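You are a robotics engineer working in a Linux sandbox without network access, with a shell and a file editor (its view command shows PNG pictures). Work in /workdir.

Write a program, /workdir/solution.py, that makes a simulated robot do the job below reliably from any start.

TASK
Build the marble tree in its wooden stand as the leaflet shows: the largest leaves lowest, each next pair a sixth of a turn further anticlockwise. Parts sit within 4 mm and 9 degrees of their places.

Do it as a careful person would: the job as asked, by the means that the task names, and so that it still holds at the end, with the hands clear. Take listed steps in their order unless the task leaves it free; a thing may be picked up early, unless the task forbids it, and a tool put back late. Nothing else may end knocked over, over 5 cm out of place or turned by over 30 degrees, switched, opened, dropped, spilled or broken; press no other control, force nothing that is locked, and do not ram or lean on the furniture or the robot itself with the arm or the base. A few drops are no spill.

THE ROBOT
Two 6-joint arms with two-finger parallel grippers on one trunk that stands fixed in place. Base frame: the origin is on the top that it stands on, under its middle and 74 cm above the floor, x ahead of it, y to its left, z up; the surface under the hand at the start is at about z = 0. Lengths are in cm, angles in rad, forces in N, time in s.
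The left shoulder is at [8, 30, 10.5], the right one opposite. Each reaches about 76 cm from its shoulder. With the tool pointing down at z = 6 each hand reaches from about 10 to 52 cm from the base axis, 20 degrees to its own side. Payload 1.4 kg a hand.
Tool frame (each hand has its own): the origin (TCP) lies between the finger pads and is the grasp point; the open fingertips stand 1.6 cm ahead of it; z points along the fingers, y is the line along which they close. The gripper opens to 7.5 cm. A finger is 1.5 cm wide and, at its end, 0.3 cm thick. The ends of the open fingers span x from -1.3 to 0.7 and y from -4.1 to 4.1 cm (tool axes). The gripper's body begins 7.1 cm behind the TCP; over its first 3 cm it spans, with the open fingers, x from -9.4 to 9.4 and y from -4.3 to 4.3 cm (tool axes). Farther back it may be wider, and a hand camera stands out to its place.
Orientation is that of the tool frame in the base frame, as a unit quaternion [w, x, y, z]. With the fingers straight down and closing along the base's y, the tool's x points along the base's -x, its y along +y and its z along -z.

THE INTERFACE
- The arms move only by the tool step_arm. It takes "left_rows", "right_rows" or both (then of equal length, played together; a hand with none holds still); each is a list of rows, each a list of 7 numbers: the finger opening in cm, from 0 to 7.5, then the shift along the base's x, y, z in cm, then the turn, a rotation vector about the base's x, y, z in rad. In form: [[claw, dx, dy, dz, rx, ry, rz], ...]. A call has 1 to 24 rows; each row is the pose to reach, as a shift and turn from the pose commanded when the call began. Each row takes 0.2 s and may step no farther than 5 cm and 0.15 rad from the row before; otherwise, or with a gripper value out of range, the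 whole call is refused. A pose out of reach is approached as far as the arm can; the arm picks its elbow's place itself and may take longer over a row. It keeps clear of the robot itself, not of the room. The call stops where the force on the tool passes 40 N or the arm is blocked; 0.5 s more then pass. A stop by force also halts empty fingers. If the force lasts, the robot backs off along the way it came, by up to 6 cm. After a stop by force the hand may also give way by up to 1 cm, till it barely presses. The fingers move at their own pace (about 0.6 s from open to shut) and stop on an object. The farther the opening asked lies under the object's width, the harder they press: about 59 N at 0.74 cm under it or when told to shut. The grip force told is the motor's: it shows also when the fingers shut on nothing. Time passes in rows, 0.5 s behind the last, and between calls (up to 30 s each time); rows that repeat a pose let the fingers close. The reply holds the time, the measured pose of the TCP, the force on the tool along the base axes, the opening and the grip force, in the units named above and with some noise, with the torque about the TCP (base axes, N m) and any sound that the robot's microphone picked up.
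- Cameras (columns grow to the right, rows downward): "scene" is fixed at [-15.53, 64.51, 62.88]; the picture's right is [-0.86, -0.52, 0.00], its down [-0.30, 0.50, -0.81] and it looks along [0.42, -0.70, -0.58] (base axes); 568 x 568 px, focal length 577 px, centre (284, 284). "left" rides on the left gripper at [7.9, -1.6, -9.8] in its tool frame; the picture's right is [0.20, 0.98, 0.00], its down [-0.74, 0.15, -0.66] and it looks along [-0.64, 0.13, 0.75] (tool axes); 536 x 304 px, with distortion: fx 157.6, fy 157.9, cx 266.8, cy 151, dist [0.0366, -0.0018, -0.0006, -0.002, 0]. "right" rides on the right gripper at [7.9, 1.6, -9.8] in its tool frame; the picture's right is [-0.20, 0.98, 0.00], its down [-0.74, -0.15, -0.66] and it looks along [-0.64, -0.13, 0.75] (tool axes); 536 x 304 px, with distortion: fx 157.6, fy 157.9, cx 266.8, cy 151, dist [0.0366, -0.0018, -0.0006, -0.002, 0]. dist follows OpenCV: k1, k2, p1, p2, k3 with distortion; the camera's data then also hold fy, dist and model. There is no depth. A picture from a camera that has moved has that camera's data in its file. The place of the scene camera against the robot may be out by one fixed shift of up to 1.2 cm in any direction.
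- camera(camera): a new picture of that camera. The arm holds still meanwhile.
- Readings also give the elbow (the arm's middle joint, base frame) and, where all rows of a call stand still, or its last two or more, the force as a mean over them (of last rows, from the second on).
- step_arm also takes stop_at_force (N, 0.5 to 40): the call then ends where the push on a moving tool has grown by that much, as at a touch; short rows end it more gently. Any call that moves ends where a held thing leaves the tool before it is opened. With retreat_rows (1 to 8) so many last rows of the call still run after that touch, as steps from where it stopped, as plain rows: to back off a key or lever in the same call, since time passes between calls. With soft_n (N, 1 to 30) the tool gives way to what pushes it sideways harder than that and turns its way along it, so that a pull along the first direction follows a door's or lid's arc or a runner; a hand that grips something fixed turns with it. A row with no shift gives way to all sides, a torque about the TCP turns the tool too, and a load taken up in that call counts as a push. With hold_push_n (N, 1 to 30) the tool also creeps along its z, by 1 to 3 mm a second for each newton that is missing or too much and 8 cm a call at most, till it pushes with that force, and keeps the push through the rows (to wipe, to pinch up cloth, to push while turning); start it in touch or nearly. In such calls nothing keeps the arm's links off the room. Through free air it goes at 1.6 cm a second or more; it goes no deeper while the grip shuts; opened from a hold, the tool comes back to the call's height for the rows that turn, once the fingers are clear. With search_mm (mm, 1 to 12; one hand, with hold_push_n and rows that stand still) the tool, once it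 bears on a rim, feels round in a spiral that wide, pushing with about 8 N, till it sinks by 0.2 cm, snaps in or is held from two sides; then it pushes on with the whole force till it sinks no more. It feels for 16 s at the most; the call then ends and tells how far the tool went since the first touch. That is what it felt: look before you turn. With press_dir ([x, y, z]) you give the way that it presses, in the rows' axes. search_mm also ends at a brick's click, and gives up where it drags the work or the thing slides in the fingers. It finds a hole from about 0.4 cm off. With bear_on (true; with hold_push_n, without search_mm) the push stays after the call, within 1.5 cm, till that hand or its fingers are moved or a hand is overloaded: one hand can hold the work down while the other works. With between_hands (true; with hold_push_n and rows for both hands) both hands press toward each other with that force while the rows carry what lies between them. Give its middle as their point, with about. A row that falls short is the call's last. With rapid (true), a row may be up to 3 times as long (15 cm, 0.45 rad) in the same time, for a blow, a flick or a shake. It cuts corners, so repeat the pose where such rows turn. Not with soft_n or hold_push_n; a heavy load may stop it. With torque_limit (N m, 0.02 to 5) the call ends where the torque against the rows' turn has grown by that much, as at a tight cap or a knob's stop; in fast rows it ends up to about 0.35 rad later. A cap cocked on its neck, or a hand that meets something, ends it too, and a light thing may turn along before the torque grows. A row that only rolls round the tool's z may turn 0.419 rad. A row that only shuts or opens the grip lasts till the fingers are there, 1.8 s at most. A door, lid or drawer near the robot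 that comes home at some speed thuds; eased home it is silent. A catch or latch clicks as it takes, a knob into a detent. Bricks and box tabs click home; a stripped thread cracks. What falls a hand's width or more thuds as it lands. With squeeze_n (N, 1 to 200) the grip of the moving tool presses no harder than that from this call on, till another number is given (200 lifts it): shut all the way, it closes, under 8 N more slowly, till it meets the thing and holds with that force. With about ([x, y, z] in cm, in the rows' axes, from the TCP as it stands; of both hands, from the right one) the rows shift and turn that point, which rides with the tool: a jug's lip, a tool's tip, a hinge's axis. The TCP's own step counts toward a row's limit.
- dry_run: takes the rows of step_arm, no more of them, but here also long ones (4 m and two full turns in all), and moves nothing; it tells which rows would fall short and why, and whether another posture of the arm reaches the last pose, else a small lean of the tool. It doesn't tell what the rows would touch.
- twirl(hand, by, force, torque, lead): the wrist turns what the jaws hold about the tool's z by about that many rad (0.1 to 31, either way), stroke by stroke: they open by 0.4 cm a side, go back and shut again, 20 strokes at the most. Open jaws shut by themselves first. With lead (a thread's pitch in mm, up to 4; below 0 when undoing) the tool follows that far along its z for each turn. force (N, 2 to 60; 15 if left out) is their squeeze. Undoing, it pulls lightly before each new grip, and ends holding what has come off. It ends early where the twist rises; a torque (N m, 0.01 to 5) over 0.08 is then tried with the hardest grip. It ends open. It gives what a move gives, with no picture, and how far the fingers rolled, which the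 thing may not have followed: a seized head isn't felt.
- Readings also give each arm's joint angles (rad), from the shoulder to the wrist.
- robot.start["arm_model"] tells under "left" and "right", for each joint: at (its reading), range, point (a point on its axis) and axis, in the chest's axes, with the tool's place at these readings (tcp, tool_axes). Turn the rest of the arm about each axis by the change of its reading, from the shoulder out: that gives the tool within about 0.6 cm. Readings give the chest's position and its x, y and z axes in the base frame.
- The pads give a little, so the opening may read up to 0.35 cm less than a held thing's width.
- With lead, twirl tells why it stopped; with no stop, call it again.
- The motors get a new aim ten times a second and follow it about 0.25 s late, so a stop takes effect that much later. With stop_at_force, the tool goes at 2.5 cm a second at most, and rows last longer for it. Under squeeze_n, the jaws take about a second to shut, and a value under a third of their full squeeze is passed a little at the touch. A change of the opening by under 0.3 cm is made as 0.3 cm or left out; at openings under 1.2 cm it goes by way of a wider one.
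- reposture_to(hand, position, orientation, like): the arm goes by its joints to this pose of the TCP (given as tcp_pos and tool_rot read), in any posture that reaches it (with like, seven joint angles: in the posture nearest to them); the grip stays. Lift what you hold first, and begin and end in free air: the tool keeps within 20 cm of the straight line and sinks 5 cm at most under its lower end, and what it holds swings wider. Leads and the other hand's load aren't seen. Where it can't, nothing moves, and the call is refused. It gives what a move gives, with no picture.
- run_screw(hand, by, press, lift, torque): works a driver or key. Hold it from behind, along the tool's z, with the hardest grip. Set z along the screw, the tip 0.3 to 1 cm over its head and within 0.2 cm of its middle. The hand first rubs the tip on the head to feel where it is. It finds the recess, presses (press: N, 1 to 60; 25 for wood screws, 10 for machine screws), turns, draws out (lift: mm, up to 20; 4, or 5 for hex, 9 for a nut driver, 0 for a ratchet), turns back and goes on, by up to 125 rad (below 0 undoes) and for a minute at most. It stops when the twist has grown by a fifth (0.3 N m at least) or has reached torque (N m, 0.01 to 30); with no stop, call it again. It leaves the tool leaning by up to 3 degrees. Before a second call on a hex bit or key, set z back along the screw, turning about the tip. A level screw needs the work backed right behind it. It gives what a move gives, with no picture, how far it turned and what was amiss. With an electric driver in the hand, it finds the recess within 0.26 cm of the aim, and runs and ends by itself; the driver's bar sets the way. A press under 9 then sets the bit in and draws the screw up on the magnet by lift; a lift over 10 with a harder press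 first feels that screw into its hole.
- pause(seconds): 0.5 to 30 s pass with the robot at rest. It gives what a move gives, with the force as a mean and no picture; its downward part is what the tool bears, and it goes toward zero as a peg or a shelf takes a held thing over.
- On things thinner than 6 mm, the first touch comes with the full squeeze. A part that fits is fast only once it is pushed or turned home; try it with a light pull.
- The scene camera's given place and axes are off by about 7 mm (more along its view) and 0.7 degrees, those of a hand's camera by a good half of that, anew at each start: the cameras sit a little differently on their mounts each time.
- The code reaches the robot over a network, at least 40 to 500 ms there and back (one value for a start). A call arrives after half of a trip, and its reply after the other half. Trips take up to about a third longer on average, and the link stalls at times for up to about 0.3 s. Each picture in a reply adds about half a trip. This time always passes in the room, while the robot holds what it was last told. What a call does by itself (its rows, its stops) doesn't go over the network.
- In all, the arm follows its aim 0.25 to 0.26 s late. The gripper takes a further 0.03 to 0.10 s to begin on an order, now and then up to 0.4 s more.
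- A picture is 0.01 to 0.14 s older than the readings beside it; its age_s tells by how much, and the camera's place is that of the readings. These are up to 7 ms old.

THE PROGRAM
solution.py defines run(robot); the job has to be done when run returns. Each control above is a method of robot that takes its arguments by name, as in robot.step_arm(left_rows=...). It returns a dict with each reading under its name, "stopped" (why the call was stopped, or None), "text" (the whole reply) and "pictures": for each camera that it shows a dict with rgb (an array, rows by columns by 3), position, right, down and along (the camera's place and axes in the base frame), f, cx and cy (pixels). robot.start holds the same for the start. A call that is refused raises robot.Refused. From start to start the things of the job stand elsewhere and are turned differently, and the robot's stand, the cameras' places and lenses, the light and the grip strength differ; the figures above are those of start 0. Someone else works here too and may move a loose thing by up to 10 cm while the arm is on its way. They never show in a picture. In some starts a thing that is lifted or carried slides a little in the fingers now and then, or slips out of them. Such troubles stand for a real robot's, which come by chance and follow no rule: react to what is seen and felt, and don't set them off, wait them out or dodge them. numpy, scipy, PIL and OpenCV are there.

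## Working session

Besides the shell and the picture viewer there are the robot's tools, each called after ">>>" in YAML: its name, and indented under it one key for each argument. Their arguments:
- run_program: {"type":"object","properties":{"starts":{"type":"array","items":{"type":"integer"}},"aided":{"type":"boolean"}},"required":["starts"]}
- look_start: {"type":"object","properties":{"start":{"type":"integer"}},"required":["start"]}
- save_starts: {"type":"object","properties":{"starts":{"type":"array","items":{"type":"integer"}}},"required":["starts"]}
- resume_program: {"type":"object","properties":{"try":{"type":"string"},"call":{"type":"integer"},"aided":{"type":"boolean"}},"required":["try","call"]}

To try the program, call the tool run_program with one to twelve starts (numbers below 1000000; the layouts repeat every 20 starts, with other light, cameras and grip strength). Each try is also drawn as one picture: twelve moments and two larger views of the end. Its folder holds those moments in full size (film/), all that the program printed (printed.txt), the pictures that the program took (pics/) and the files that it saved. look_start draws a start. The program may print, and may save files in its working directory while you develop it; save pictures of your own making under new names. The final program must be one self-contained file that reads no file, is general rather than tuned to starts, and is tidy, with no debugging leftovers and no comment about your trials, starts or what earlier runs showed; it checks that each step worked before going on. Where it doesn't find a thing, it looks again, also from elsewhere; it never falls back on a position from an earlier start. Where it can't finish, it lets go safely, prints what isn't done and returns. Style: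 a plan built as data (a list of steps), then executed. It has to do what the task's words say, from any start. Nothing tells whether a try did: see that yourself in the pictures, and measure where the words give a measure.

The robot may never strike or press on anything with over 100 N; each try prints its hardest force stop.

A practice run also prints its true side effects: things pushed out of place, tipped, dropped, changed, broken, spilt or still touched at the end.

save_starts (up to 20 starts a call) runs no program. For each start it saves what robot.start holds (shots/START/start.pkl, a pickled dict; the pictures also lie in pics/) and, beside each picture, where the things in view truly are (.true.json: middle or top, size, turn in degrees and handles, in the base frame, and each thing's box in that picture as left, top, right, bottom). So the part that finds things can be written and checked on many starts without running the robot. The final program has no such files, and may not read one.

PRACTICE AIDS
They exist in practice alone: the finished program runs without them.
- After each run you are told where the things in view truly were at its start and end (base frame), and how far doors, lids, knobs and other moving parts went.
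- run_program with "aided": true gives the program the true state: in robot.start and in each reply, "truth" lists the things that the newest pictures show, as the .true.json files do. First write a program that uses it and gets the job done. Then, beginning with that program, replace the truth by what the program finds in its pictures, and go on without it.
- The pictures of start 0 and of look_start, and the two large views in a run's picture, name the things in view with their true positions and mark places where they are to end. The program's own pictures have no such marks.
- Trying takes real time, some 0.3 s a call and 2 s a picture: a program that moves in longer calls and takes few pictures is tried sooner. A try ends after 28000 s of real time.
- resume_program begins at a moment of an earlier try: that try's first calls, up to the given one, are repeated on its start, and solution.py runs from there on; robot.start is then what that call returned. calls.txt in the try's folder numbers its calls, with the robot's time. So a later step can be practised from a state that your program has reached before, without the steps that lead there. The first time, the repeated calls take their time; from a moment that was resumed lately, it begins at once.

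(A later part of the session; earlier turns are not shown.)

```bash
cd /workdir && cat src/a2_const.py src/f_arm.py src/g_bench.py
```

```text
# ---------------------------------------------------------------- the kit (cm)

LEAVES = ["purple", "blue", "green", "yellow", "orange", "red"]  # largest first
HUB, HUB_HEIGHT, HOLE = 1.4, 1.2, 1.25
PEG, CHAMFER, CHAMFER_IN = 1.2, 0.2, 0.11
TRUNK_BODY, TRUNK_TOP = 1.4, 3.7
STAND_RADIUS, STAND_INNER, STAND_RIM, STAND_FLOOR = 9.57, 9.1, 2.45, 1.2
STAND_SEAT, STAND_TOP = 1.6, 2.7
WING_PLATE, WING_WALL = 0.28, 1.0
# Half a leaf's outline as (length, half width), the bud's as (radius, height).
LARGEST_WING = [(0.9, 1.3), (1.95, 1.6), (3.9, 2.18), (4.7, 2.35), (5.5, 2.33), (6.25, 2.0), (7.0, 1.25), (7.72, 0)]
SMALLEST_WING = [(0.9, 1.15), (1.95, 1.3), (2.6, 1.39), (3.05, 1.42), (3.45, 1.35), (3.9, 1.1), (4.3, 0.6), (4.72, 0)]
BUD_PROFILE = [(1.4, 0), (1.42, 1.4), (1.67, 2.0), (1.55, 2.55), (1.1, 3.15), (0.6, 3.7), (0.15, 4.1)]
TRAY_FLOOR, TRAY_RIM = 0.4, 1.0

# A finger in the tool's axes; its sections are (z, x of the front edge, thickness at the back and at the front).
FINGER_BACK, FINGER_END = 0.7, 1.6
FINGER_SECTIONS = [(-5.3, -9.6, 2.5, 2.0), (-3.2, -5.4, 1.5, 0.8), (-1.35, -3.5, 0.68, 0.1), (1.6, -0.55, 0.16, 0.1)]

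# Colour: (hue, its tolerance, least and greatest saturation).
COLOURS = {
    "purple": (284, 34, 0.17, 1.1), "blue": (220, 20, 0.26, 1.1), "green": (126, 34, 0.26, 1.1),
    "yellow": (49, 9, 0.5, 1.1), "orange": (22, 10, 0.55, 1.1), "red": (2, 13, 0.37, 1.1),
    "wood": (40, 14, 0.1, 0.44), "table": (34, 12, 0.3, 0.72),
}
# Weak colours take on what is near them, so each is told by three limits. A limit weighs a pixel's redness,
# blueness and brightness (logarithms), then how these stand out from its surroundings, and adds a constant.
WEAK_COLOURS = {
    "brown": [(-25, -8, -4.8, -13, -11, 4, 10.5), (23, 11, -8.3, 29, 5, -13.5, 0.2), (5.7, -6.5, 2, 31, 1, 0, -1.3)],
    "pink": [(14, 20, 0, 23, 19, 0, -4), (11, -24, 1, 32, -23, 6, 2.4), (-15, 20, 0, -10, 9, 2, 10)],
}


# ---------------------------------------------------------------- moving an arm

# An arm's faults: the six joints' offsets, its foot's lean, four joints' sag, and its foot's place.
ARM_DOUBT = [0.008] * 3 + [0.045] * 3 + [0.012] * 2 + [0.006] * 3 + [0.012] + [0.35, 0.4, 0.2]
POSTURE_DOUBT = spread(0.12, 0.12, 0.25, 0.25)  # What is left, and differs from posture to posture.
APPROACH = [(0, 1, 2.5), (0, 1, 2.5), (0, 0.5, 2), (0, 0, 1.5), (0, 0, 1), (0, 0, 0.5), (0, 0, 0)]
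LEAD_LIMIT = spread(2, 2, 5, 5)
WIDE_OPEN = 7.5
# The robot stops a hand when one of these balls (x, y, z, radius) meets the axis of the arm's own foot, or its body.
GUARD = np.array([(9.24, 1.56, -9.23, 7.56), (0, 5.6, -4.84, 7.19), (0, -5.6, -4.84, 7.19)])
FOOT_HEIGHT, BODY_RADIUS = 9.3, 5.3


class Trouble(Exception):
    """Something went otherwise than planned; the step may be tried again."""


class Slip(Trouble):
    """A part has left the fingers."""


def gripper_balls():
    """Balls (x, y, z, radius) that cover the shut gripper, and how they move along y as it opens."""
    levels, fronts, thicknesses, _ = np.transpose(FINGER_SECTIONS)
    balls = []
    for z, side in product((1.5, 1.0, 0.4, -0.4, -1.3, -2.4, -3.8), (1, -1)):
        front, radius = np.interp(z, levels, fronts), np.interp(z, levels, thicknesses) / 2
        count = 2 + int((FINGER_BACK - front) / max(2 * radius, 0.8))
        balls += [(x, side * radius, z, radius, side / 2)
                  for x in np.linspace(front + radius, FINGER_BACK - radius, count)]
    balls += [(x, y, -7.2, 2.7, 0) for x, y in product((-8, -4.5, -1), (-3, 0, 3))]
    balls += [(x, y, -10.3, 3.0, 0) for x, y in product((3.5, 7.6), (-1.8, 1.8))]
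    balls += [(-4.4, 0, z, 4.0, 0) for z in (-11.5, -15)]
    return np.array(balls)


class Arm:
    """One arm: what it is told, what it reads, and where its hand, camera and fingers truly are."""
    BALLS = gripper_balls()

    def __init__(self, robot, side, estimate):
        start, picture = robot.start, robot.start["pictures"][side]
        self.robot, self.side, self.estimate = robot, side, estimate
        self.kinematics = Kinematics(start["arm_model"][side], np.array(start["chest position"]))
        self.angles = self.kinematics.read(start[f"{side}_joint angles"])
        self.hand = Frame(estimate, None, np.eye(4), np.r_[ARM_DOUBT, POSTURE_DOUBT])
        self.fingers = [Part(estimate, finger_shape(sign), "dark") for sign in (1, -1)]
        for finger in self.fingers:
            finger.put(np.eye(4), spread(0.03, 0.03, 0.1, 0.1), self.hand)
        self.take_in(start)
        self.command, self.opening = self.hand.base, min(self.width, WIDE_OPEN)
        self.held = self.grip = None
        self.shunned = []  # Poses that have not worked out for the part in work.
        self.lead = np.array([0, 0, -0.4, 0, 0, 0])  # How far the command has to lie beyond the goal.
        self.camera = Frame(estimate, self.hand, inv(self.hand.base) @ camera_pose(picture), spread(0.3, 0.3, 0.4, 0.4))
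        self.gains = white_balance(picture)
        estimate.fit([View(picture, self.camera, self.gains)], self.fingers)

    def kept(self, angles):
        """The share of the posture's own error that still holds in another posture."""
        return np.exp(-(np.linalg.norm(angles - self.angles) / 0.6) ** 1.5)

    def take_in(self, reply):
        angles = self.kinematics.read(reply[f"{self.side}_joint angles"])
        keep = self.kept(angles)
        self.estimate.fade(self.hand.index[-6:], keep, POSTURE_DOUBT * np.sqrt(1 - keep ** 2))
        axes = Rotation.from_quat(np.roll(reply[f"{self.side}_tool_rot"], -1)).as_matrix()
        self.hand.base, self.hand.basis = pose(axes, reply[f"{self.side}_tcp_pos"]), self.kinematics.errors(angles)
        self.angles, self.width = angles, reply[f"{self.side}_grip_width"]
        for finger, sign in zip(self.fingers, (1, -1)):
            finger.base = shift(y=sign * self.width / 2)

    def look(self):
        return View(self.robot.camera(camera=self.side)["pictures"][self.side], self.camera, self.gains)

    def true_angles(self):
        angles = self.kinematics.angles(self.hand.pose())
        return self.angles if angles is None else angles

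    def reading_for(self, tool):
        """What the arm will read when its tool truly has that pose."""
        reading = tool @ inv(self.hand.pose()) @ self.hand.base
        for _ in range(2):
            angles = self.kinematics.angles(reading)
            if angles is None:
                raise Trouble("the place is out of reach")
            errors = self.estimate.mean[self.hand.index]
            errors[-6:] *= self.kept(angles)
            reading = tool @ inv(twisted(self.kinematics.errors(angles) @ errors))
        return reading

    def balls(self, angles, opening):
        """Balls that cover the gripper, and balls that cover the links."""
        *joints, tool = self.kinematics.chain(angles)
        centres = self.BALLS[:, :3] + opening * self.BALLS[:, 4:] * [0, 1, 0]
        corners = np.array([frame[:3, 3] for frame in joints[1:5]])
        links = np.vstack([np.linspace(a, b, count) for a, b, count in zip(corners, corners[1:], (8, 8, 3))])
        return np.c_[apply(tool, centres), self.BALLS[:, 3]], np.c_[links, np.full(len(links), 4.2)]

    def leeway(self, angles):
        """How far the hand stays from where the robot would stop it near the arm's own foot or the body."""
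        tool, foot = self.kinematics.chain(angles)[-1], self.kinematics.base
        if min(np.hypot(*(tool[:3, 3] - foot)[:2]), np.hypot(*tool[:2, 3])) > 28:
            return 10.0
        tool = tool @ inv(twisted(self.kinematics.errors(angles) @ self.estimate.mean[self.hand.index]))
        x, y, z = apply(tool, GUARD[:, :3] * [1, 1 if self.side == "right" else -1, 1]).T
        from_foot = np.linalg.norm([x - foot[0], y - foot[1], np.maximum(z - FOOT_HEIGHT, 0)], axis=0)
        return (np.minimum(from_foot, np.hypot(x, y) - BODY_RADIUS) - GUARD[:, 3]).min()

    def effort(self, tool, rise=0.0):
        """How awkward that pose is, and the same one raised; infinite if either is out of reach."""
        margin, tools = np.inf, [shift(z=z) @ tool for z in ((rise, 0) if rise else (0,))]
        for angles in map(self.kinematics.angles, tools):
            margin = min(margin, self.kinematics.margin(angles))
            if margin > 0.1:
                leeway = self.leeway(angles)
                margin = min(margin, 0.12 * leeway if leeway < 4 else 1)
            if margin <= 0.1:
                return np.inf
        failures = sum(near(a, b, 2.5, 15 * DEG) for a, b in product(tools, self.shunned))
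        return 0.1 / margin + 2 * angles[4] ** 2 + 0.5 * angles[5] ** 2 + 3 * failures

    def rows(self, poses):
        return {f"{self.side}_rows": [np.r_[self.opening, p[:3, 3] - self.command[:3, 3],
                                            rotvec(p[:3, :3] @ self.command[:3, :3].T)].tolist() for p in poses]}

    def may_go(self, poses):
        """Whether the robot would let the hand pass through these poses."""
        return "fall short" not in self.robot.dry_run(**self.rows(poses))["text"]

    def follow(self, poses, opening=None):
        """Command these poses one after the other, with more between them where they lie far apart."""
        self.opening = self.opening if opening is None else opening
        path = []
        for a, b in zip([self.command] + poses, poses):
            count = max(1, int(np.ceil(max(np.divide(apart(a, b), (4.5, 0.14))))))
            path += [between(a, b, (k + 1) / count) for k in range(count)]
        while path:
            chunk, path = path[:24], path[24:]
            reply = self.robot.step_arm(**self.rows(chunk))
            self.take_in(reply)
            fell_short = "out of reach" in reply["text"]
            self.command = self.hand.base if reply["stopped"] or fell_short else chunk[-1]
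            if self.held and self.width < 0.5 * self.held.kind.width:
                self.held.lose()
                self.held = None
                raise Slip("the part has slipped out of the fingers")
            if reply["stopped"] or fell_short:
                self.shunned.append(poses[-1])
                raise Trouble(reply["stopped"] or "the arm fell short")

    def set_fingers(self, opening):
        self.follow([self.command] * 2, opening)

    def radial_axes(self):
        return rot(UP * self.angles[0])

    def aim_for(self, frame, goal):
        """The command that brings the hand, or the part in it, down to that pose."""
        reading, axes = self.reading_for(goal @ inv(frame.pose()) @ self.hand.pose()), self.radial_axes()
        return pose(rot(axes @ self.lead[3:]) @ reading[:3, :3], reading[:3, 3] + axes @ self.lead[:3])

    def miss(self, frame, goal):
        """How far the hand, or the part in it, is from a pose: outward, sideways and upward, and about these axes."""
        place, axes = frame.pose(), self.radial_axes()
        return np.r_[(place[:3, 3] - goal[:3, 3]) @ axes, rotvec(place[:3, :3] @ goal[:3, :3].T) @ axes]

    def settle(self, frame, goal, tolerance, tries):
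        """Come to rest at a pose. Friction lets only the same approach end alike, so it is repeated, better aimed."""
        for _ in range(tries):
            aim = self.aim_for(frame, goal)
            self.follow([shift(*self.radial_axes() @ offset) @ aim for offset in APPROACH])
            miss = self.miss(frame, goal)
            gains = np.where(np.abs(miss) > spread(0.15, 0.15, 1, 1), 1, [0.5, 0.5, 0.5, 0, 0, 0])
            self.lead = np.clip(self.lead - gains * miss, -LEAD_LIMIT, LEAD_LIMIT)
            if within(miss, tolerance):
                return

    def glide(self, frame, goals):
        self.follow([self.aim_for(frame, goal) for goal in goals])

    def rise(self, height):
        """Go straight up, as far as that is in reach."""
        steps = [shift(z=z) @ self.hand.pose() for z in np.arange(1, height + 1.01)]
        self.follow([self.reading_for(step) for step in steps if self.effort(step) < np.inf])

    def swing(self, stations, opening=None):
        """Go by way of these true poses, with the joints turning evenly from each to the next."""
        ends = [self.angles] + [self.kinematics.angles(self.reading_for(station)) for station in stations]
        path = []
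        for a, b in zip(ends, ends[1:]):
            leg = [self.kinematics.chain(angles)[-1] for angles in self.kinematics.steps(a, b, 3.5, 0.12)]
            path += leg + leg[-1:]
        self.follow(path, opening)


def within(miss, tolerance):
    """Whether a miss is small: sideways under the tolerance, and in height and angle to match."""
    return (np.hypot(*miss[:2]) < tolerance and abs(miss[2]) < 1.5 * tolerance
            and np.abs(miss[3:]).max() < 22 * DEG * tolerance)


# ---------------------------------------------------------------- finding the parts and keeping track of them

# A kind of part. It looks the same after a turn by its symmetry. The fingers take it at that width, with that
# opening, with their tips at that level over its foot, and from these headings. After a fall it may lie at these
# leans, can be taken at these holds (x, z, width), and drops back onto its foot from a lean up to its tipping one.
Kind = namedtuple("Kind", "name shape colour symmetry width opening level headings leans holds tipping",
                  defaults=[None] * 7)
ALL_ROUND = np.arange(0, 360, 15) * DEG
STAND = Kind("stand", stand_shape(), "wood", 60 * DEG)
TRUNK = Kind("trunk piece", trunk_shape(), "brown", 60 * DEG, PEG, 3.0, 1.95, np.arange(30, 360, 60) * DEG,
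             np.array([0, 108]) * DEG, [(0, 0.7, 2 * HUB), (0, 2.2, PEG)], 36 * DEG)
BUD = Kind("bud", bud_shape(), "pink", 60 * DEG, 3.3, 5.0, 1.1, ALL_ROUND,
           np.array([0, 82, 125]) * DEG, [(0, 2.0, 3.3)], 26 * DEG)


def leaf_kind(colour):
    shape = leaf_shape(colour)
    x, y = np.abs(shape.footprint[shape.footprint[:, 1].argmax()])
    return Kind(f"{colour} leaf pair", shape, colour, 180 * DEG, 2 * HUB, 3.8, 0.42, ALL_ROUND,
                np.array([0, 180, 25, 155]) * DEG, [(x, 0.25, 2 * y)], 75 * DEG)


LEAF = {colour: leaf_kind(colour) for colour in LEAVES}
KIT = [STAND, *LEAF.values(), BUD] + [TRUNK] * len(LEAVES)

# The table is charted in square cells. The leaflet stands somewhere ahead and to the right.
CELL = 0.25
GRID = np.stack(np.meshgrid(np.arange(4, 58, CELL), np.arange(-60, 60, CELL), indexing="ij"), -1)
LEAFLET_SIDE = (GRID[..., 0] > 42) & (GRID[..., 1] < 10)
HEX_TURNS = np.arange(-30, 30, 2) * DEG
NO_SCORES = np.zeros(len(HEX_TURNS))
PIXEL_SHIFTS = np.array(list(product(range(-8, 9, 2), repeat=2)))
FALLEN = spread(0.7, 0.7, 10, 10)


def resting(shape, spot, heading, lean):
    """The pose of a part that rests on a spot's level, with its middle over the spot, and leans toward a heading."""
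    turned = about(2, heading) @ about(1, lean)
    return shift(*(spot - np.r_[apply(turned, shape.middle)[:2], apply(turned, shape.points)[:, 2].min()])) @ turned


def chart(view, mask, height):
    """A mask of a view laid onto a level, as if seen from above."""
    points = np.dstack([GRID, np.full(GRID.shape[:2], height)])
    pixels, sight = view.project(points), view.camera.pose()[:3, 3] - points
    usable = view.inside(pixels) & (np.linalg.norm(sight, axis=2) < min(48, sight[0, 0, 2] / 0.35))
    return sample(mask, pixels) * usable


def cells_of(points):
    return np.clip(((points[:, :2] - GRID[0, 0]) / CELL).round().astype(np.int32), 0, np.array(GRID.shape[:2]) - 1)


def stamp(shape, yaw, swell=0.0):
    """A part's footprint in the chart's cells."""
    middle = int((shape.reach + 3) / CELL)
    canvas = np.ones((2 * middle + 1,) * 2, np.uint8)
    corners = shape.footprint @ rot(UP * yaw)[:2, :2].T / CELL + middle
    cv2.fillPoly(canvas, [corners[:, ::-1].round().astype(np.int32)], 0)
    return (cv2.distanceTransform(canvas, cv2.DIST_L2, 3) * CELL <= swell).astype(np.float32)


def cover(cells, stamped):
    """For each cell of a chart, how well a stamp laid on it is filled."""
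    return cv2.filter2D(cells, -1, stamped / stamped.sum(), borderType=cv2.BORDER_CONSTANT)


def likely_places(cells, kind, count):
    """Where a chart has a patch of that part's size: points with their yaws."""
    if cells.sum() * CELL ** 2 < 2:
        return
    yaws = np.arange(0, 180, 10) * DEG if kind.colour in LEAVES else [0.0]
    scores = np.array([cover(cells, stamp(kind.shape, yaw))
                       - cover(cells, stamp(kind.shape, yaw, 2.0) - stamp(kind.shape, yaw, 0.8)) for yaw in yaws])
    for _ in range(count):
        turn, i, j = np.unravel_index(scores.argmax(), scores.shape)
        if scores[turn, i, j] < 0.25:
            return
        yield GRID[i, j], yaws[turn]
        scores[:, np.linalg.norm(GRID - GRID[i, j], axis=2) < 2.5] = 0


def floor_under(view, kind, spot, yaw):
    """The level that a part stands on: the table's if that shows around it, else a tray's."""
    around = (kind.shape.footprint + 1.4 * unit(kind.shape.footprint)) @ np.eye(2, 3)
    pixels = view.project(apply(upright([*spot, 0], yaw), around))
    return 0 if sample(view.mask("table"), pixels).mean() > 0.5 else TRAY_FLOOR


def alike(kind, a, b, distance, angle):
    """Whether a part lies much the same in two poses."""
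    middles = apply(a, kind.shape.middle) - apply(b, kind.shape.middle)
    along = abs(a[:3, 0] @ b[:3, 0]) if kind.colour in LEAVES else 1
    return np.linalg.norm(middles) < distance and min(a[:3, 2] @ b[:3, 2], along) > np.cos(angle)


class Bench:
    """The arms, the parts, and the tree as far as it is built."""

    def __init__(self, robot):
        self.robot, self.estimate = robot, Estimate()
        self.arms = [Arm(robot, side, self.estimate) for side in ("left", "right")]
        self.parts = [Part(self.estimate, kind.shape, kind.colour, kind) for kind in KIT]
        self.stand = self.parts[0]
        self.tree, self.views = [self.stand], []
        self.sides = np.array([-34.5, 34.5])  # How far to the right and to the left parts have been seen.
        self.bare = np.zeros(GRID.shape[:2])  # How many more views show the bare table at a cell than something else.

    def other(self, arm):
        return self.arms[1 - self.arms.index(arm)]

    def holder(self):
        return next((arm for arm in self.arms if arm.held), None)

    def scenery(self):
        return [part for part in self.parts if part.found] + [finger for arm in self.arms for finger in arm.fingers]

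    def loose(self):
        return [part for part in self.parts if part not in self.tree + [arm.held for arm in self.arms]]

    def missing(self):
        return [part for part in [self.stand] + self.loose() if not part.found]

    def from_stand(self, points):
        return np.linalg.norm(points[..., :2] - self.stand.pose()[:2, 3], axis=-1)

    def at_tree(self, part):
        """Whether a part is on the tree, or has fallen into it or right beside it."""
        return part in self.tree or part.strayed and self.from_stand(part.middle()) < STAND_RADIUS + part.shape.reach

    def leafy(self):
        return any(part.colour in LEAVES for part in self.tree)

    def read_arms(self):
        """Let the arms creep to rest, and read where they are."""
        reply = self.robot.pause(seconds=0.5)
        for arm in self.arms:
            arm.take_in(reply)

    def observe(self, *arms):
        """Look with these hands' cameras and bring all places up to date; tells how well each part showed."""
        self.read_arms()
        self.views = views = [arm.look() for arm in arms]
        saved, parts = self.estimate.save(), self.scenery()
        chief = [part for arm in self.arms for part in (arm.held, *arm.fingers)] + self.tree[-2:]
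        aside = [part for part in self.tree + self.loose() if part not in chief and any(arm.held for arm in arms)]
        sightings = self.estimate.fit(views, parts, aside=aside)
        astray = [part for part in parts if sightings[part].bad()]
        if astray:
            self.estimate.restore(saved)
            in_place = [part for part in parts if part not in astray]
            sightings.update(self.estimate.fit(views, in_place, parts, aside=aside))
        for part in astray:
            if part in self.loose() and self.sighting([part], [view for view in views if view.commands(part)]).bad():
                part.found = False
        for view in views:
            sightings.update(self.search(view))
            if len(views) == 1:
                passing = [view.mask(part.colour) for part in self.loose() if part.strayed] + [view.mask("dark")]
                self.bare += chart(view, 2 * view.mask("table") + np.max(passing, 0) - 1, 0)
        return defaultdict(lambda: UNSEEN, sightings)

    def sighting(self, parts, views):
        """How well some views show these parts, all taken together."""
        outlines = [Outline(view, part, self.scenery()) for view in views for part in parts]
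        return Sighting(*sum((outline.agreement() for outline in outlines), np.zeros(2)))

    def check_top(self):
        """Notice if the latest views show the tree without its top part."""
        *rest, top = self.tree
        if rest and self.sighting([top], self.views).bad() and self.sighting(rest, self.views).good():
            self.tree.pop().lose()
            raise Trouble(f"the {top.kind.name} has come off the tree")

    def search(self, view):
        """Look in a view for the missing parts, standing on the table or in a tray; the pale stand comes last."""
        sightings = {}
        for kind in {part.kind.name: part.kind for part in self.missing()[::-1]}.values():
            cells = chart(view, view.mask(kind.colour), 2.0 if kind is STAND else 1.1) * (GRID[..., 0] < 48)
            for spot, yaw in likely_places(cells, kind, 10 if kind is TRUNK else 2):
                wanted = [part for part in self.missing() if part.kind is kind]
                taken = any(np.linalg.norm(spot - part.pose()[:2, 3]) < (STAND_RADIUS if part is self.stand else 2.4)
                            for part in [self.stand] + self.loose() if part.found)
                if not wanted or taken:
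                    continue
                part = min(wanted, key=lambda part: np.linalg.norm(spot - part.pose()[:2, 3]))
                if kind is STAND:
                    place, doubt = upright([*spot, 0], yaw_of(part.pose())), spread(0.8, 0.03, 0.2, 1)
                else:
                    place, doubt = upright([*spot, floor_under(view, kind, spot, yaw)], yaw), spread(0.7, 0.06, 0.7, 8)
                sightings[part] = self.try_place(view, part, place, doubt)
                if part.found:
                    across = np.r_[self.sides, apply(part.pose(), part.shape.points)[:, 1]]
                    self.sides = np.array([across.min(), across.max()])
        return sightings

    def bookmark(self, part):
        """A function that takes back whatever is learnt from now on about a part, and through it."""
        saved, state = self.estimate.save(), dict(vars(part))
        return lambda: (self.estimate.restore(saved), vars(part).update(state))

    def try_place(self, view, part, place, doubt):
        """Take a part to be near that pose if the view bears it out, and if no other one is known to be there."""
        undo = self.bookmark(part)
        part.put(place, doubt, pivot=shift(*part.shape.middle))
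        sighting = self.estimate.fit([view], [part], self.scenery())[part]
        twins = [other for other in self.parts if other.found and other.kind is part.kind and other is not part]
        if sighting.good(0.55 if part is self.stand else 0.68) and all(
                np.linalg.norm(other.middle() - part.middle()) > 1.9 for other in twins):
            part.found = part.in_the_way = True
            self.estimate.free(part.index[:2], doubt[:2])
            return sighting
        undo()
        return UNSEEN

    def guesses(self, view, part):
        """Poses in which a fallen part might lie: on the table, in the dish or on the tree."""
        kind, eye = part.kind, view.camera.pose()[:3, 3]
        levels = [(0.2, STAND_INNER - 1, np.inf), (STAND_FLOOR, 0, STAND_RADIUS + 2)]
        levels += [(z, 0, STAND_INNER - 1) for z in np.arange(2.5, self.tree[-1].pose()[2, 3] + 3, 1.3)]
        if part.found:
            yield part.pose()
        for level, nearest, farthest in levels:
            cells, away = chart(view, view.mask(kind.colour), level + 0.9), self.from_stand(GRID)
            cells *= (away > nearest - kind.shape.reach) & (away < farthest + kind.shape.reach)
            cells *= self.from_leaflet() > 0
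            for other in self.parts:
                if other.found and other.kind is kind and other is not part:
                    index, back = np.nonzero(cells > 0.05), inv(other.pose())
                    points = apply(back, np.c_[GRID[index], np.full(len(index[0]), level + 0.9)])
                    cells[index] *= ~other.shape.hides(apply(back, eye), points, 3, 0.2)
            for spot, yaw in likely_places(cells, kind, 5 if level < 2 else 2):
                if nearest <= self.from_stand(spot) <= farthest:
                    headings = yaw + np.array([0, np.pi]) if kind.colour in LEAVES else ALL_ROUND[::2]
                    for lean, heading in product(kind.leans, headings):
                        yield resting(kind.shape, np.r_[spot, level], heading, lean)

    def recognise(self, view, part):
        """The pose in which a fallen part fits a view best, or None."""
        undo, rated, tried, results = self.bookmark(part), [], [], [(0.0, None)]
        for guess in list(self.guesses(view, part)):
            part.put(guess, np.ones(6))
            outline = Outline(view, part, self.scenery())
            for index, length in outline.patches():
                rated.append((outline.scores(index, PIXEL_SHIFTS).max() * length ** 0.2, guess))
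        for _, guess in sorted(rated, key=lambda pair: -pair[0]):
            undo()
            if len(tried) < 10 and not any(alike(part.kind, guess, earlier, 1.0, 20 * DEG) for earlier in tried):
                tried.append(guess)
                if self.try_place(view, part, guess, FALLEN).good():
                    results.append((Outline(view, part, self.scenery()).sharpness(), part.pose()))
        undo()
        return max(results, key=lambda pair: pair[0])[1]

    def riders(self, part):
        """A part with those that it carries."""
        return self.tree if part is self.stand else [part]

    def hex_scores(self, part):
        """How well the latest views would show a part after each of the HEX_TURNS."""
        scores = []
        for turn in HEX_TURNS:
            part.turn(turn)
            scores.append(sum(Outline(view, rider, self.scenery()).sharpness()
                              for view, rider in product(self.views, self.riders(part))))
            part.turn(-turn)
        return np.array(scores)

    def find_turn(self, part, earlier=NO_SCORES):
        """Give a part the turn that its peg or socket shows, now and by earlier scores; returns the new scores."""
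        for _ in range(2):
            scores = earlier + self.hex_scores(part)
            best = sum(weight * np.roll(scores, k) for k, weight in enumerate((1, 2, 3, 2, 1), -2)).argmax()
            part.turn(HEX_TURNS[best])
            earlier, scores = np.roll([earlier, scores], len(HEX_TURNS) // 2 - best, axis=1)
            part.loosen(spread(0.05, 0, 0, 1.5))
            self.estimate.fit(self.views, self.riders(part), self.scenery(), search=False)
        return scores

    def from_leaflet(self):
        """How far each cell lies from the leaflet, which begins where the table ahead is no longer seen to be bare."""
        votes = cv2.blur(np.where(self.bare > 0, 1.0, -1.5), (int(5 / CELL), 1)) * LEAFLET_SIDE
        before = np.arange(len(GRID))[:, None] < votes.cumsum(0).argmax(0) - 2
        return cv2.distanceTransform((before | ~LEAFLET_SIDE).astype(np.uint8), cv2.DIST_L2, 3) * CELL

    def clearances(self):
        """How far each cell lies from anything but the bare table."""
        free = cv2.medianBlur((self.bare > 0).astype(np.uint8), 5)
        free[[0, -1]] = 0
        for part in [self.stand] + self.loose():
            if part.in_the_way:
                cells = cells_of(apply(part.pose(), part.shape.points))
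                cv2.fillConvexPoly(free, cv2.convexHull(np.fliplr(cells).copy()), 0)
        return cv2.distanceTransform(free, cv2.DIST_L2, 3) * CELL
```

```bash
cd /workdir && cat src/h_plan.py
```

```text
# ---------------------------------------------------------------- planning grips and ways

MAST = np.array([(3, 0, z, 7) for z in range(0, 50, 6)], float)  # Balls that cover the robot's body.
LEAFLET_SLANT = np.array([0.73, 0, 1])  # The leaflet leans back along this line.
ASIDE, CLUTTER = 5.1, 9.5  # That far beside the outermost parts, other things that tall may stand.
TILTS = np.array([25, 33, 16, 40, 8, 0, -8, -16, -24]) * DEG
OVER_PICK, OVER_PEG = 6.0, 3.0  # How high a way ends over a grip, and a carried part over a peg.
RANDOM = np.random.default_rng(0)

# A grip: the tool's pose in the part's axes. Only a true one takes a part onto the tree.
Grip = namedtuple("Grip", "cost tool width opening true")
Pick = namedtuple("Pick", "cost room grip")
Move = namedtuple("Move", "cost arm grip goals number goal")


def like_turns(kind):
    """The turns after which a part looks the same."""
    return np.arange(0, 359 * DEG, kind.symmetry)


def rough_turns(kind):
    """The turns after which a part looks the same but for its peg and socket."""
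    return like_turns(kind) if kind.colour in LEAVES else ALL_ROUND


def grips_of(kind):
    """The true grips on a part that stands, and the rough ones on a part that lies any way."""
    grips = []
    for (rank, tilt), heading in product(enumerate(TILTS), kind.headings):
        level = kind.level + (FINGER_BACK - FINGER_SECTIONS[-1][1]) * max(0, -np.sin(tilt))
        tool = about(2, heading) @ aimed((-0.45, 0, level), 0, tilt) @ shift(-FINGER_BACK, 0, -FINGER_END)
        cost = 0.3 * rank + 0.4 * (kind.colour in LEAVES) * np.cos(heading) ** 2
        grips.append(Grip(cost, tool, kind.width, kind.opening, True))
    for (rank, (x, z, width)), pitch, depth in product(enumerate(kind.holds), np.arange(0, 360, 5) * DEG, (0.5, 0.1)):
        tool = shift(x, 0, z) @ about(1, pitch) @ shift(z=depth - FINGER_END)
        cost = 4 + 3 * rank - 2 * depth
        grips += [Grip(cost, about(2, turn) @ tool, width, width + 1.3, False) for turn in rough_turns(kind)]
    return grips


GRIPS = {kind.name: grips_of(kind) for kind in (TRUNK, BUD, *LEAF.values())}


def lowest(shape, places):
    return (places[..., 2, :3] @ shape.points[::3].T).min(-1) + places[..., 2, 3]


def headroom(tools, openings, levels):
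    """How far the gripper, in each of these poses, stays over a level and, but for its tips, over the trays' rims."""
    x, y, z, radii, sides = Arm.BALLS.T
    heights = tools[:, 2] @ [x, y, z, np.ones_like(z)] + np.outer(tools[:, 2, 1] * openings, sides) - radii
    return (heights - np.maximum(np.reshape(levels, (-1, 1)), np.where(z < -1.5, TRAY_RIM, 0))).min(1)


class Room:
    """What an arm has to keep clear of: the parts, the furniture and, unless it is alone, the other arm.

    Of a target that is to be gripped only the walls count. The other arm may be about to sink by some way.
    """

    def __init__(self, bench, arm, alone=False, target=None, sinks=0.0):
        self.arm, self.sides, clouds = arm, bench.sides + [-ASIDE, ASIDE], [np.full((1, 3), -99.0)]
        self.from_leaflet = bench.from_leaflet() / np.linalg.norm(LEAFLET_SLANT)
        self.floor = -0.3 if alone else 1.5  # On its way a hand also clears parts that are not where it thinks.
        for part in bench.parts:
            if part.in_the_way and part is not arm.held:
                points = part.shape.points
                walls = (points[:, 2] > WING_PLATE) & (np.hypot(*points[:, :2].T) > HUB + 0.3)
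                clouds.append(apply(part.pose(), points[walls] if part is target else points[::2]))
        self.points, other = cKDTree(np.vstack(clouds)), bench.other(arm)
        balls = np.vstack(other.balls(other.true_angles(), other.width)) + [0, 0, 0, 0.5]
        self.balls = MAST if alone else np.vstack([MAST, balls, balls - [0, 0, sinks, 0]])

    def gap(self, angles, opening, load=None):
        """The least distance of the arm, and of balls that ride with its tool, from everything."""
        gripper, links = self.arm.balls(angles, opening)
        itself = min((cdist(gripper[:, :3], links[:8, :3]) - gripper[:, 3:] - links[:8, 3]).min() + 2,
                     3 * self.arm.leeway(angles))
        if load is not None:
            tool = self.arm.kinematics.chain(angles)[-1]
            gripper = np.vstack([gripper, np.c_[apply(tool, load), np.zeros(len(load))]])
        _, y, z, radii = gripper.T
        aside = (np.maximum(np.minimum(y - self.sides[0], self.sides[1] - y), z - CLUTTER) - radii).min()
        balls = np.vstack([gripper, links])
        centres = balls[:, :3]
        distances = [self.points.query(centres, distance_upper_bound=10)[0], centres[:, 2] - self.floor,
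                     (cdist(centres, self.balls[:, :3]) - self.balls[:, 3]).min(1),
                     self.from_leaflet[tuple(cells_of(centres - centres[:, 2:] * LEAFLET_SLANT).T)]]
        return min(itself, aside, (np.min(distances, 0) - balls[:, 3]).min())

    def gap_at(self, tool, opening, load=None):
        angles = self.arm.kinematics.angles(tool)
        return -1.0 if angles is None else self.gap(angles, opening, load)

    def tightness(self, tool, opening, rise, load=None):
        """The cost of coming down to a pose where there is little room; infinite where there is none."""
        gaps = []
        for z in (0, 2.5, 1.2, rise - 1.5, rise):
            gaps.append(self.gap_at(shift(z=z) @ tool, opening, load if z > 2 else None))
            if gaps[-1] < 0.12:
                return np.inf
        return 3 * max(0, 0.8 - min(gaps)) + 3 * max(0, 1.5 - gaps[1]) + 3 * abs(tool[2, 1])

    def route(self, goal, opening):
        """Stations of a free way to a pose; the last one is that pose."""
        arm, kinematics = self.arm, self.arm.kinematics
        first, last = arm.true_angles(), kinematics.angles(goal)
        if last is None:
            raise Trouble("the place is out of reach")
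        load = apply(arm.held.local(), arm.held.shape.points[::5]) if arm.held else None
        ends = [(kinematics.chain(angles)[-1], self.gap(angles, opening, load)) for angles in (first, last)]

        def length(*stations):
            return np.linalg.norm(np.diff(stations, axis=0) * [3, 3, 2.5, 2, 1.5, 0.7], axis=1).sum()

        def free(postures, margin):
            for angles in RANDOM.permutation(postures):
                tool = kinematics.chain(angles)[-1]
                needed = min(margin, *(gap - 0.2 + 0.2 * apart(tool, end)[0] for end, gap in ends))
                if self.gap(angles, opening, load) < needed or kinematics.margin(angles) < 0:
                    return False
            return True

        def extended(ways, via, margin):
            """One of these ways led on to the via, or None."""
            for way in ways[:1] + sorted(ways[1:], key=lambda way: length(way[-1], via))[:2]:
                if free(kinematics.steps(way[-1], via, 1.5, 0.1), margin):
                    ways.append(way + [via])
                    return ways[-1]
            return None

        raised = [kinematics.angles(shift(z=z) @ end) for (end, _), z in product(ends, (4, 8, 13))]
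        raised = [angles for angles in raised if angles is not None]
        for margin, count in ((3.5, 150), (2.2, 400), (1.4, 800)):
            outward, inward = [[first]], [[last]]
            if extended(outward, last, margin):
                return [goal]
            shares = np.clip(RANDOM.uniform(-0.3, 1.3, (count, 1)), 0, 1)
            vias = first + shares * (last - first) + RANDOM.normal(size=(count, 6)) * [0.25, 0.3, 0.3, 0.3, 0.15, 0.15]
            for via in sorted([*raised, *vias], key=lambda via: length(first, via, last)):
                if kinematics.margin(via) > 0.15 and free([via], margin):
                    there, back = extended(outward, via, margin), extended(inward, via, margin)
                    if there and back:
                        return [kinematics.chain(angles)[-1] for angles in there[1:] + back[-2:0:-1]] + [goal]
        arm.shunned.append(goal)
        raise Trouble("there is no free way")


class Goals:
    """Poses, with their costs, at which a part may be let go: from that high above, or that much too high."""

    def __init__(self, kind, options, rise=OVER_PICK, drop=0.0, on_tree=False):
        self.costs = np.array([cost for cost, _ in options])
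        self.places = np.reshape([place for _, place in options], (-1, 4, 4))
        self.levels, self.rise, self.drop, self.on_tree = lowest(kind.shape, self.places), rise, drop, on_tree

    def best(self, picks):
        """The handiest move from one of these picks to one of the goals; None if there is none."""
        best, limit = None, np.inf
        for start, room, grip in picks:
            if start >= limit or self.on_tree and not grip.true:
                continue
            lifts = np.maximum(0.1 - headroom(self.places @ grip.tool, grip.opening, self.levels), 0)
            costs, moves = start + self.costs + lifts / (self.drop + 0.01), []
            for number in np.flatnonzero((lifts <= self.drop) & (costs < limit)):
                goal = shift(z=lifts[number]) @ self.places[number]
                moves.append(Move(costs[number] + room.arm.effort(goal @ grip.tool, self.rise),
                                  room.arm, grip, self, number, goal))
            for move in sorted(moves, key=lambda move: move.cost):
                if move.cost < limit:
                    cost = move.cost + room.tightness(move.goal @ grip.tool, grip.opening, self.rise)
                    if cost < limit:
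                        best, limit = move._replace(cost=cost), cost
        return best


def picks_for(bench, arms, part, place, rough):
    """The ways to take a part from a place, the handiest first; with rough grips or by true ones only."""
    grips = [grip for grip in GRIPS[part.kind.name] if grip.true or rough and part not in bench.tree]
    tools = place @ [grip.tool for grip in grips]
    clear = headroom(tools, np.array([grip.opening for grip in grips]), lowest(part.shape, place)) > 0.1
    picks = []
    for arm in arms:
        room = Room(bench, arm, alone=True, target=part)
        for number in np.flatnonzero(clear & (tools[:, 2, 2] < -0.55) & (np.abs(tools[:, 2, 1]) < 0.6)):
            grip, tool = grips[number], tools[number]
            cost = grip.cost + 0.5 * arm.effort(tool, OVER_PICK)
            if cost < np.inf:
                cost += room.tightness(tool, grip.opening, OVER_PICK, apply(inv(grip.tool), part.shape.points[::5]))
                picks.append(Pick(cost, room, grip))
    return sorted((pick for pick in picks if pick.cost < np.inf), key=lambda pick: pick.cost)


def pick_in_hand(bench, arm):
    return [Pick(0.0, Room(bench, arm, alone=True), arm.grip._replace(tool=inv(arm.held.local())))]


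def free_spots(bench, kind, clearances):
    """Points of the bare table, with their costs, at which a hand has room from several sides."""
    rooms, spots = [Room(bench, arm, alone=True) for arm in bench.arms], []
    reach = np.min([np.abs(np.linalg.norm(GRID - arm.kinematics.base[:2], axis=2) - 27) for arm in bench.arms], 0)
    x, y = np.moveaxis(GRID, -1, 0)
    usable = (x > 13) & (bench.sides[0] < y) & (y < bench.sides[1]) & (clearances > 2.5)
    merits = np.where(usable, np.minimum(clearances, kind.shape.reach + 3) - 0.25 * reach, -np.inf)
    while len(spots) < 6 and merits.max() > -np.inf:
        cell = np.unravel_index(merits.argmax(), merits.shape)
        tools = [aimed([*GRID[cell], 4], heading, TILTS[0]) for heading in ALL_ROUND]
        sides = sum(room.arm.effort(tool, 4) < 5 and room.gap_at(tool, 4) > 1.5 for room, tool in product(rooms, tools))
        if sides > 3:
            spots.append((0.05 * reach[cell] + 6 / sides, np.r_[GRID[cell], 0]))
        merits[np.linalg.norm(GRID - GRID[cell], axis=2) < (7 if sides > 3 else 3)] = -np.inf
    return spots


def free_places(bench, kind, *leans):
    """Poses, with their costs, for a part that leans that far on the bare table; the best first."""
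    clearances, places = bench.clearances(), []
    for (cost, spot), lean in product(free_spots(bench, kind, clearances), leans):
        for heading in ALL_ROUND[::2] if lean or kind.colour in LEAVES else [0.0]:
            place = resting(kind.shape, spot, heading, lean)
            clearance = clearances[tuple(cells_of(apply(place, kind.shape.points)).T)].min()
            if clearance > 1:
                places.append((cost + 0.4 * max(0, 3.5 - clearance), place))
    return sorted(places, key=lambda option: option[0])


def viewpoints(room, target, bearings, distances, elevations, opening):
    """Poses from which an arm's camera sees a point well, the best first. Bearings come with their costs."""
    arm, options = room.arm, []
    mount = arm.camera.local()
    probes = target + 1.6 * np.vstack([np.eye(3), -np.eye(3)])
    fingers = [(finger.shape, shift(y=-sign * opening / 2)) for finger, sign in zip(arm.fingers, (1, -1))]
    for elevation, tilt, turn in product(elevations, (20, 35, 50, 65, 80, 95), (-50, -35, -18, 0, 18, 35, 50)):
        sight = np.array([np.cos(elevation * DEG), 0, -np.sin(elevation * DEG)])
        level = aimed(np.zeros(3), turn * DEG, tilt * DEG)
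        x, y, z = sight @ (level @ mount)[:3, :3]
        if abs(x) > 1.0 * z or not -0.6 * z < y < 0.35 * z:
            continue
        for (bearing, cost), distance in product(bearings, distances):
            tool = upright(target, bearing) @ shift(*(-distance * sight - apply(level, mount[:3, 3]))) @ level
            cost += distance / 6 + abs(elevation - elevations[0]) / 40 + 0.25 * arm.effort(tool) + 0.5 * (x / z) ** 2
            if cost < np.inf:
                options.append((cost, tool))
    for _, tool in sorted(options, key=lambda option: option[0]):
        local = apply(inv(tool), probes)
        hidden = any(shape.hides(apply(back, mount[:3, 3]), apply(back, local), swell=0.3).any()
                     for shape, back in fingers)
        if not hidden and room.gap_at(tool, opening) > 2.6:
            yield tool
```

```bash
cd /workdir && sed -n 1,300p src/i_build.py
```

```text
# ---------------------------------------------------------------- building

# Where a hand looks over the table from: (side, bearing toward the middle, distance, height, tilt).
LOOKOUTS = [("left", 25, 21, 18, 10), ("right", 12, 21, 18, 10), ("right", 48, 25, 18, 12),
            ("left", 55, 25, 18, 12), ("left", 22, 31, 19, 16), ("right", 10, 31, 19, 16),
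            ("left", -10, 21, 18, 10), ("right", -25, 21, 18, 10), ("left", 30, 15, 14, 2), ("right", 20, 15, 14, 2),
            ("left", -50, 17, 16, 4), ("right", -50, 17, 16, 4), ("left", 55, 35, 20, 22), ("right", 55, 35, 20, 22)]
REST, SHOWING = (-15, 20, 18, 12), (60, 30, 36, 85)  # Where a hand waits, and where it holds a part up to be seen.
NARROW = 1.5  # The opening of a hand that only looks.
# How unsure a part's pose is in the fingers and on a peg, and the stand's after a hand has been at the tree.
IN_HAND = np.array([0.2, 0.03, 0.2, 0.4 * DEG, 3 * DEG, 2 * DEG])
SEATED = spread(0.025, 0.015, 0.25, 1.0)
NUDGED = spread(0.7, 0, 0, 8)
AWKWARD = 5.0  # A part whose move to the tree costs more than this is first put somewhere handier.
CRAMPED = 10.0  # The same for a fallen part; if it lies under the tree, it is uncovered further.
TRIES = 18  # So often a step is tried.

Step = namedtuple("Step", "name action kind turn", defaults=(None, 0.0))


def stands(part):
    return lean_of(part.pose()) < 45 * DEG


def before_grip(part, grip, distance):
    """The tool's pose that far before a grip: along the part's axis for a true grip, else straight above it."""
    return shift(*distance * (part.pose()[:3, 2] if grip.true else UP)) @ part.pose() @ grip.tool


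class Builder:
    """Carries out the steps of the plan."""

    def __init__(self, robot):
        self.bench = Bench(robot)
        self.resting = set()
        self.homes = []  # Level places that parts were taken from, with the parts' kinds.
        self.spoilt = []  # Viewpoints that did not serve for this part.
        self.begun = []  # The steps that put on a part, as far as they have been begun.
        self.buried = None  # A part that has fallen where the tree keeps the hands from it.
        self.setbacks = 0  # Troubles since a part was last taken or lost.

    # Getting about

    def lookout(self, arm, bearing, distance, height, tilt):
        base = arm.kinematics.base
        heading = -np.sign(base[1]) * bearing * DEG
        return aimed(base + rot(UP * heading) @ [distance, 0, height], heading, tilt * DEG)

    def travel(self, arm, goal, opening=None):
        self.resting.discard(arm)
        widest = max(arm.width, opening or 0)
        arm.swing(Room(self.bench, arm).route(goal, widest), opening)

    def rest(self, arm):
        if arm not in self.resting:
            self.travel(arm, self.lookout(arm, *REST))
            self.resting.add(arm)

    def look_from(self, arm, target, bearings, distances, elevations, other_way=()):
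        """Take a hand to the best viewpoint that it can get to and that leaves the other hand its way."""
        other, tried = self.bench.other(arm), list(self.spoilt)
        room = Room(self.bench, arm, sinks=other.command[2, 3] - other_way[-1][2, 3] if other_way else 0)
        for tool in viewpoints(room, target, bearings, distances, elevations, NARROW):
            if len(tried) > len(self.spoilt) + 7:
                break
            if all(apart(tool, earlier)[0] > 4 for earlier in tried):
                tried.append(tool)
                try:
                    self.travel(arm, tool, NARROW)
                except Trouble as trouble:
                    print(f"Trying another viewpoint: {trouble}.")
                    continue
                if not other_way or other.may_go(other_way):
                    return tool
        self.spoilt = []
        raise Trouble("there is no viewpoint")

    # Finding

    def arms_near(self, point):
        return sorted(self.bench.arms, key=lambda arm: np.linalg.norm(arm.kinematics.base - point))

    def peer(self, arm, target, aside, distances, elevations):
        """Look at a point from near by, from about so many degrees beside the arm's own foot."""
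        self.rest(self.bench.other(arm))
        ahead = np.arctan2(*(target - arm.kinematics.base)[1::-1]) + aside * DEG
        self.look_from(arm, target, [(ahead + k * DEG, abs(k) / 30) for k in range(-30, 31, 10)], distances, elevations)
        self.bench.observe(arm)

    def look_out(self, side, *place):
        arm = self.bench.arms[side == "right"]
        tool = self.lookout(arm, *place)
        self.rest(self.bench.other(arm))
        if arm.held or Room(self.bench, arm).gap_at(tool, WIDE_OPEN) < 2.5:
            raise Trouble("a lookout is blocked")
        self.travel(arm, tool, WIDE_OPEN)
        self.bench.observe(arm)

    def survey(self, kinds):
        """Look from one place after another until no part of these kinds is missing."""
        for lookout in LOOKOUTS:
            if any(part.kind in kinds for part in self.bench.missing()):
                with suppress(Trouble):
                    self.look_out(*lookout)

    def look_for(self, part):
        """Look round the place where a part got lost, then all over, till two views in a row agree on how it lies."""
        bench, lookouts = self.bench, list(LOOKOUTS)
        for number, aside in enumerate([0, 40, -40] * 7):
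            seen, target = part.found, part.middle()
            with suppress(Trouble):
                if seen or number < 5 or not lookouts:
                    target[2] = target[2] if seen else 2
                    self.peer(self.arms_near(target)[number // 3 % 2], target, aside, (17, 21, 25), (55, 65, 45))
                else:
                    self.look_out(*lookouts.pop(0))
                place = bench.recognise(bench.views[0], part)
                if place is not None:
                    if seen and part.found and alike(part.kind, place, part.pose(), 0.8, 15 * DEG):
                        return
                    bench.try_place(bench.views[0], part, place, FALLEN)

    def find_parts(self, step):
        for arm in self.bench.arms:
            arm.rise(3)
        self.survey(KIT)
        if not self.bench.stand.found:
            raise Trouble("the stand was not found")

    def study_stand(self, step=None):
        """Measure where the tree stands and how it is turned. While it has no leaves, choose how they are to point."""
        bench, stand, scores = self.bench, self.bench.stand, NO_SCORES
        self.survey([STAND])
        stand.found, leafy = True, bench.leafy()
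        stand.loosen(NUDGED * leafy)
        close_ups = [] if leafy else [(aside, (9.5, 11, 13)) for aside in (-20, 20)]
        for aside, distances in [(0, (14, 16, 20, 25))] + close_ups:
            peg = apply(stand.pose(), STAND_TOP * UP) if leafy else self.peg_top()
            self.peer(self.arms_near(peg)[0], peg, aside, distances, (45, 55))
            if not any(bench.sighting(parts, bench.views).good() for parts in (bench.tree, [stand])):
                stand.found = False
                bench.estimate.discount(0.1)
                bench.search(bench.views[0])
                raise Trouble("the stand is not where it was seen")
            bench.check_top()
            scores = bench.find_turn(stand, scores)
        if not leafy:  # The lowest leaves are to lie across the table or along it, as near as the peg allows.
            yaw = yaw_of(stand.pose())
            wanted = 90 * DEG if abs(wrap(yaw - 90 * DEG, 60 * DEG)) < 18 * DEG else 0
            stand.turn(wanted - yaw + wrap(yaw - wanted, 60 * DEG))

    # The tree

    def host(self):
        """The part whose peg takes the next one."""
        return [part for part in self.bench.tree if part.colour not in LEAVES][-1]

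    def seat_levels(self):
        """How high over the host's foot the next part sits, and how much of the peg stands over that."""
        top = self.bench.tree[-1]
        if top is self.bench.stand:
            return STAND_SEAT, STAND_TOP - STAND_SEAT
        height = TRUNK_BODY + HUB_HEIGHT * (top.colour in LEAVES)
        return height, TRUNK_TOP - height

    def seat(self, turn):
        """The next part's pose for a turn against the stand; the peg's play takes up a little of what it is off."""
        host = self.host().pose()
        wanted = yaw_of(self.bench.stand.pose()) + turn - yaw_of(host)
        off = wrap(wanted, 60 * DEG)
        return host @ upright(self.seat_levels()[0] * UP, wanted - off + np.clip(off, -1.5 * DEG, 1.5 * DEG))

    def peg_top(self):
        return apply(self.seat(0), self.seat_levels()[1] * UP)

    def sits(self, part, turn):
        """Whether a part is down on the peg, and leaves with the right turn."""
        off = inv(self.seat(turn)) @ part.pose()
        twist = wrap(yaw_of(part.pose()) - yaw_of(self.bench.stand.pose()) - turn, part.kind.symmetry)
        return (part.found and np.abs(off[:3, 3]).max() < 0.25 and lean_of(off) < 6 * DEG
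                and (part.colour not in LEAVES or abs(twist) < 7.5 * DEG))

    def join(self, part, turn):
        """Count a part that sits on the peg as one of the tree."""
        yaw = yaw_of(inv(self.seat(turn)) @ part.pose())
        off = wrap(yaw, part.kind.symmetry)
        part.put(self.seat(turn) @ about(2, yaw - off + np.clip(off, -5 * DEG, 5 * DEG)), SEATED, self.host())
        part.strayed, self.spoilt, self.setbacks = False, [], 0
        for arm in self.bench.arms:
            arm.shunned.clear()
        self.bench.tree.append(part)

    # Choosing a move

    def tree_goals(self, step):
        options = [(0.0, self.seat(turn)) for turn in step.turn + like_turns(step.kind)]
        return Goals(step.kind, options, self.seat_levels()[1] + OVER_PEG, on_tree=True)

    def stops(self, part, *leans):
        """Poses at these leans to set a part down in: where others have been taken from, and on the bare table."""
        shape, leaf = part.shape, part.colour in LEAVES
        others = [other for other in self.bench.parts if other.in_the_way and other is not part]
        points = cKDTree(np.vstack([apply(other.pose(), other.shape.points) for other in others])[:, :2])
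        places = free_places(self.bench, part.kind, *leans)
        for (home, kind), lean in product(self.homes, leans):
            if kind.shape.reach > shape.reach - 1 and (kind.colour in LEAVES or not leaf):
                for heading in rough_turns(part.kind)[::1 if leaf else 2] if lean else [0.0]:
                    place = resting(shape, home[:3, 3], yaw_of(home) + heading, lean)
                    if points.query(apply(place, shape.points)[:, :2])[0].min() > (2 if lean else 0.8):
                        places.append((2.0 if lean else 0.0, place))
        return sorted(places, key=lambda option: option[0])

    def righting_goals(self, part):
        """Poses from which a part drops back onto its foot."""
        kind = part.kind
        places = self.stops(part, *kind.tipping * np.array([0.4, 0.7, 0.85, 1]))
        options = [(cost + 2 * (lean_of(place) / kind.tipping) ** 4, place @ about(2, turn))
                   for turn in rough_turns(kind) for cost, place in places]
        return Goals(kind, options, drop=5.0 if kind.colour in LEAVES else 0.6)

    def stop_goals(self, part):
        """Wherever a part may be set down, standing or else lying."""
        options = [(cost + lean, stop @ about(2, turn)) for lean in part.kind.leans[:2]
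                   for cost, stop in self.stops(part, lean) for turn in rough_turns(part.kind)]
        return Goals(part.kind, options, drop=0.5)

    def move_aside(self, part):
        return self.stop_goals(part).best(picks_for(self.bench, self.bench.arms, part, part.pose(), True))

    def next_move(self, step, part):
        """Onto the tree for a part that stands, else back onto its foot; first to a handier place where that helps."""
        bench, kind, lies = self.bench, part.kind, not stands(part)
        goals, enough = (self.righting_goals(part), CRAMPED) if lies else (self.tree_goals(step), AWKWARD)
        move = goals.best(picks_for(bench, bench.arms, part, part.pose(), lies))
        if move and move.cost < enough:
            return move
        picks = picks_for(bench, bench.arms, part, part.pose(), True)
        limit, relays = move.cost - 1 if move else np.inf, []
        for cost, stop in self.stops(part, kind.leans[1] if lies else 0) if picks else []:
            options = [(cost, stop @ about(2, turn)) for turn in rough_turns(kind)]
            relay = Goals(kind, options, drop=0.5 * lies).best(picks)
            onward = relay and relay.cost < limit and goals.best(picks_for(bench, bench.arms, part, stop, lies))
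            if onward:
                if onward.cost < min(limit, enough + 1):
                    return relay
                relays.append((onward.cost, relay))
        if not move and not relays:
            raise Trouble(f"no hand can take the {kind.name}")
        return move or min(relays, key=lambda pair: pair[0])[1]

    def choose(self, step):
        """The part for a step: one that has strayed, else one near a shoulder, which is hard to lift high later."""
        bench, goals = self.bench, self.tree_goals(step)
        parts = [part for part in bench.loose() if part.kind is step.kind]
        for part in parts:
            if not part.found and (part.strayed or part.in_the_way):
                self.look_for(part)
        if not any(part.found for part in parts):
            self.survey([step.kind])
        if not any(part.found for part in parts):
            raise Trouble(f"the {step.kind.name} was not found")

        def rank(part):
            move = goals.best(picks_for(bench, bench.arms, part, part.pose(), False))
            return not part.strayed, move.cost + 0.15 * np.linalg.norm(
                move.arm.kinematics.base - part.pose()[:3, 3]) if move else np.inf

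        return min((part for part in parts if part.found), key=rank)

    # Taking a part and setting it down

    def check_loose(self, arm, part, scores=NO_SCORES):
        """Look at a part that is about to be taken."""
        if not self.bench.observe(arm)[part].good() and not part.found:
            raise Trouble(f"the {part.kind.name} is not where it was seen")
        if part in self.bench.tree:
            self.bench.check_top()
        return self.bench.find_turn(part, scores) if part.kind is TRUNK and stands(part) else scores

    def take(self, part, move):
        """Pick a part up; the move is planned again, for the same arm, when the part has been seen from near by."""
        arm, kind = move.arm, part.kind
        self.rest(self.bench.other(arm))
        self.travel(arm, shift(z=OVER_PICK) @ part.pose() @ move.grip.tool, move.grip.opening)
        scores = self.check_loose(arm, part)
        move = move.goals.best(picks_for(self.bench, [arm], part, part.pose(), not move.goals.on_tree))
        if not move:
            raise Trouble(f"the {kind.name} is out of that hand's reach")
        over = shift(z=OVER_PICK) @ part.pose() @ move.grip.tool
        if not near(arm.hand.pose(), over, 1.5, 0.2) or arm.opening != move.grip.opening:
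            self.travel(arm, over, move.grip.opening)
        arm.settle(arm.hand, before_grip(part, move.grip, 1.3), 0.3, 1)
        before = part.pose()
        self.check_loose(arm, part, scores)
        if not alike(kind, before, part.pose(), 1, 20 * DEG):
            raise Trouble(f"the {kind.name} has been moved")
        turned = yaw_of(inv(before) @ part.pose())
        part.turn(wrap(turned, kind.symmetry) - turned)
```

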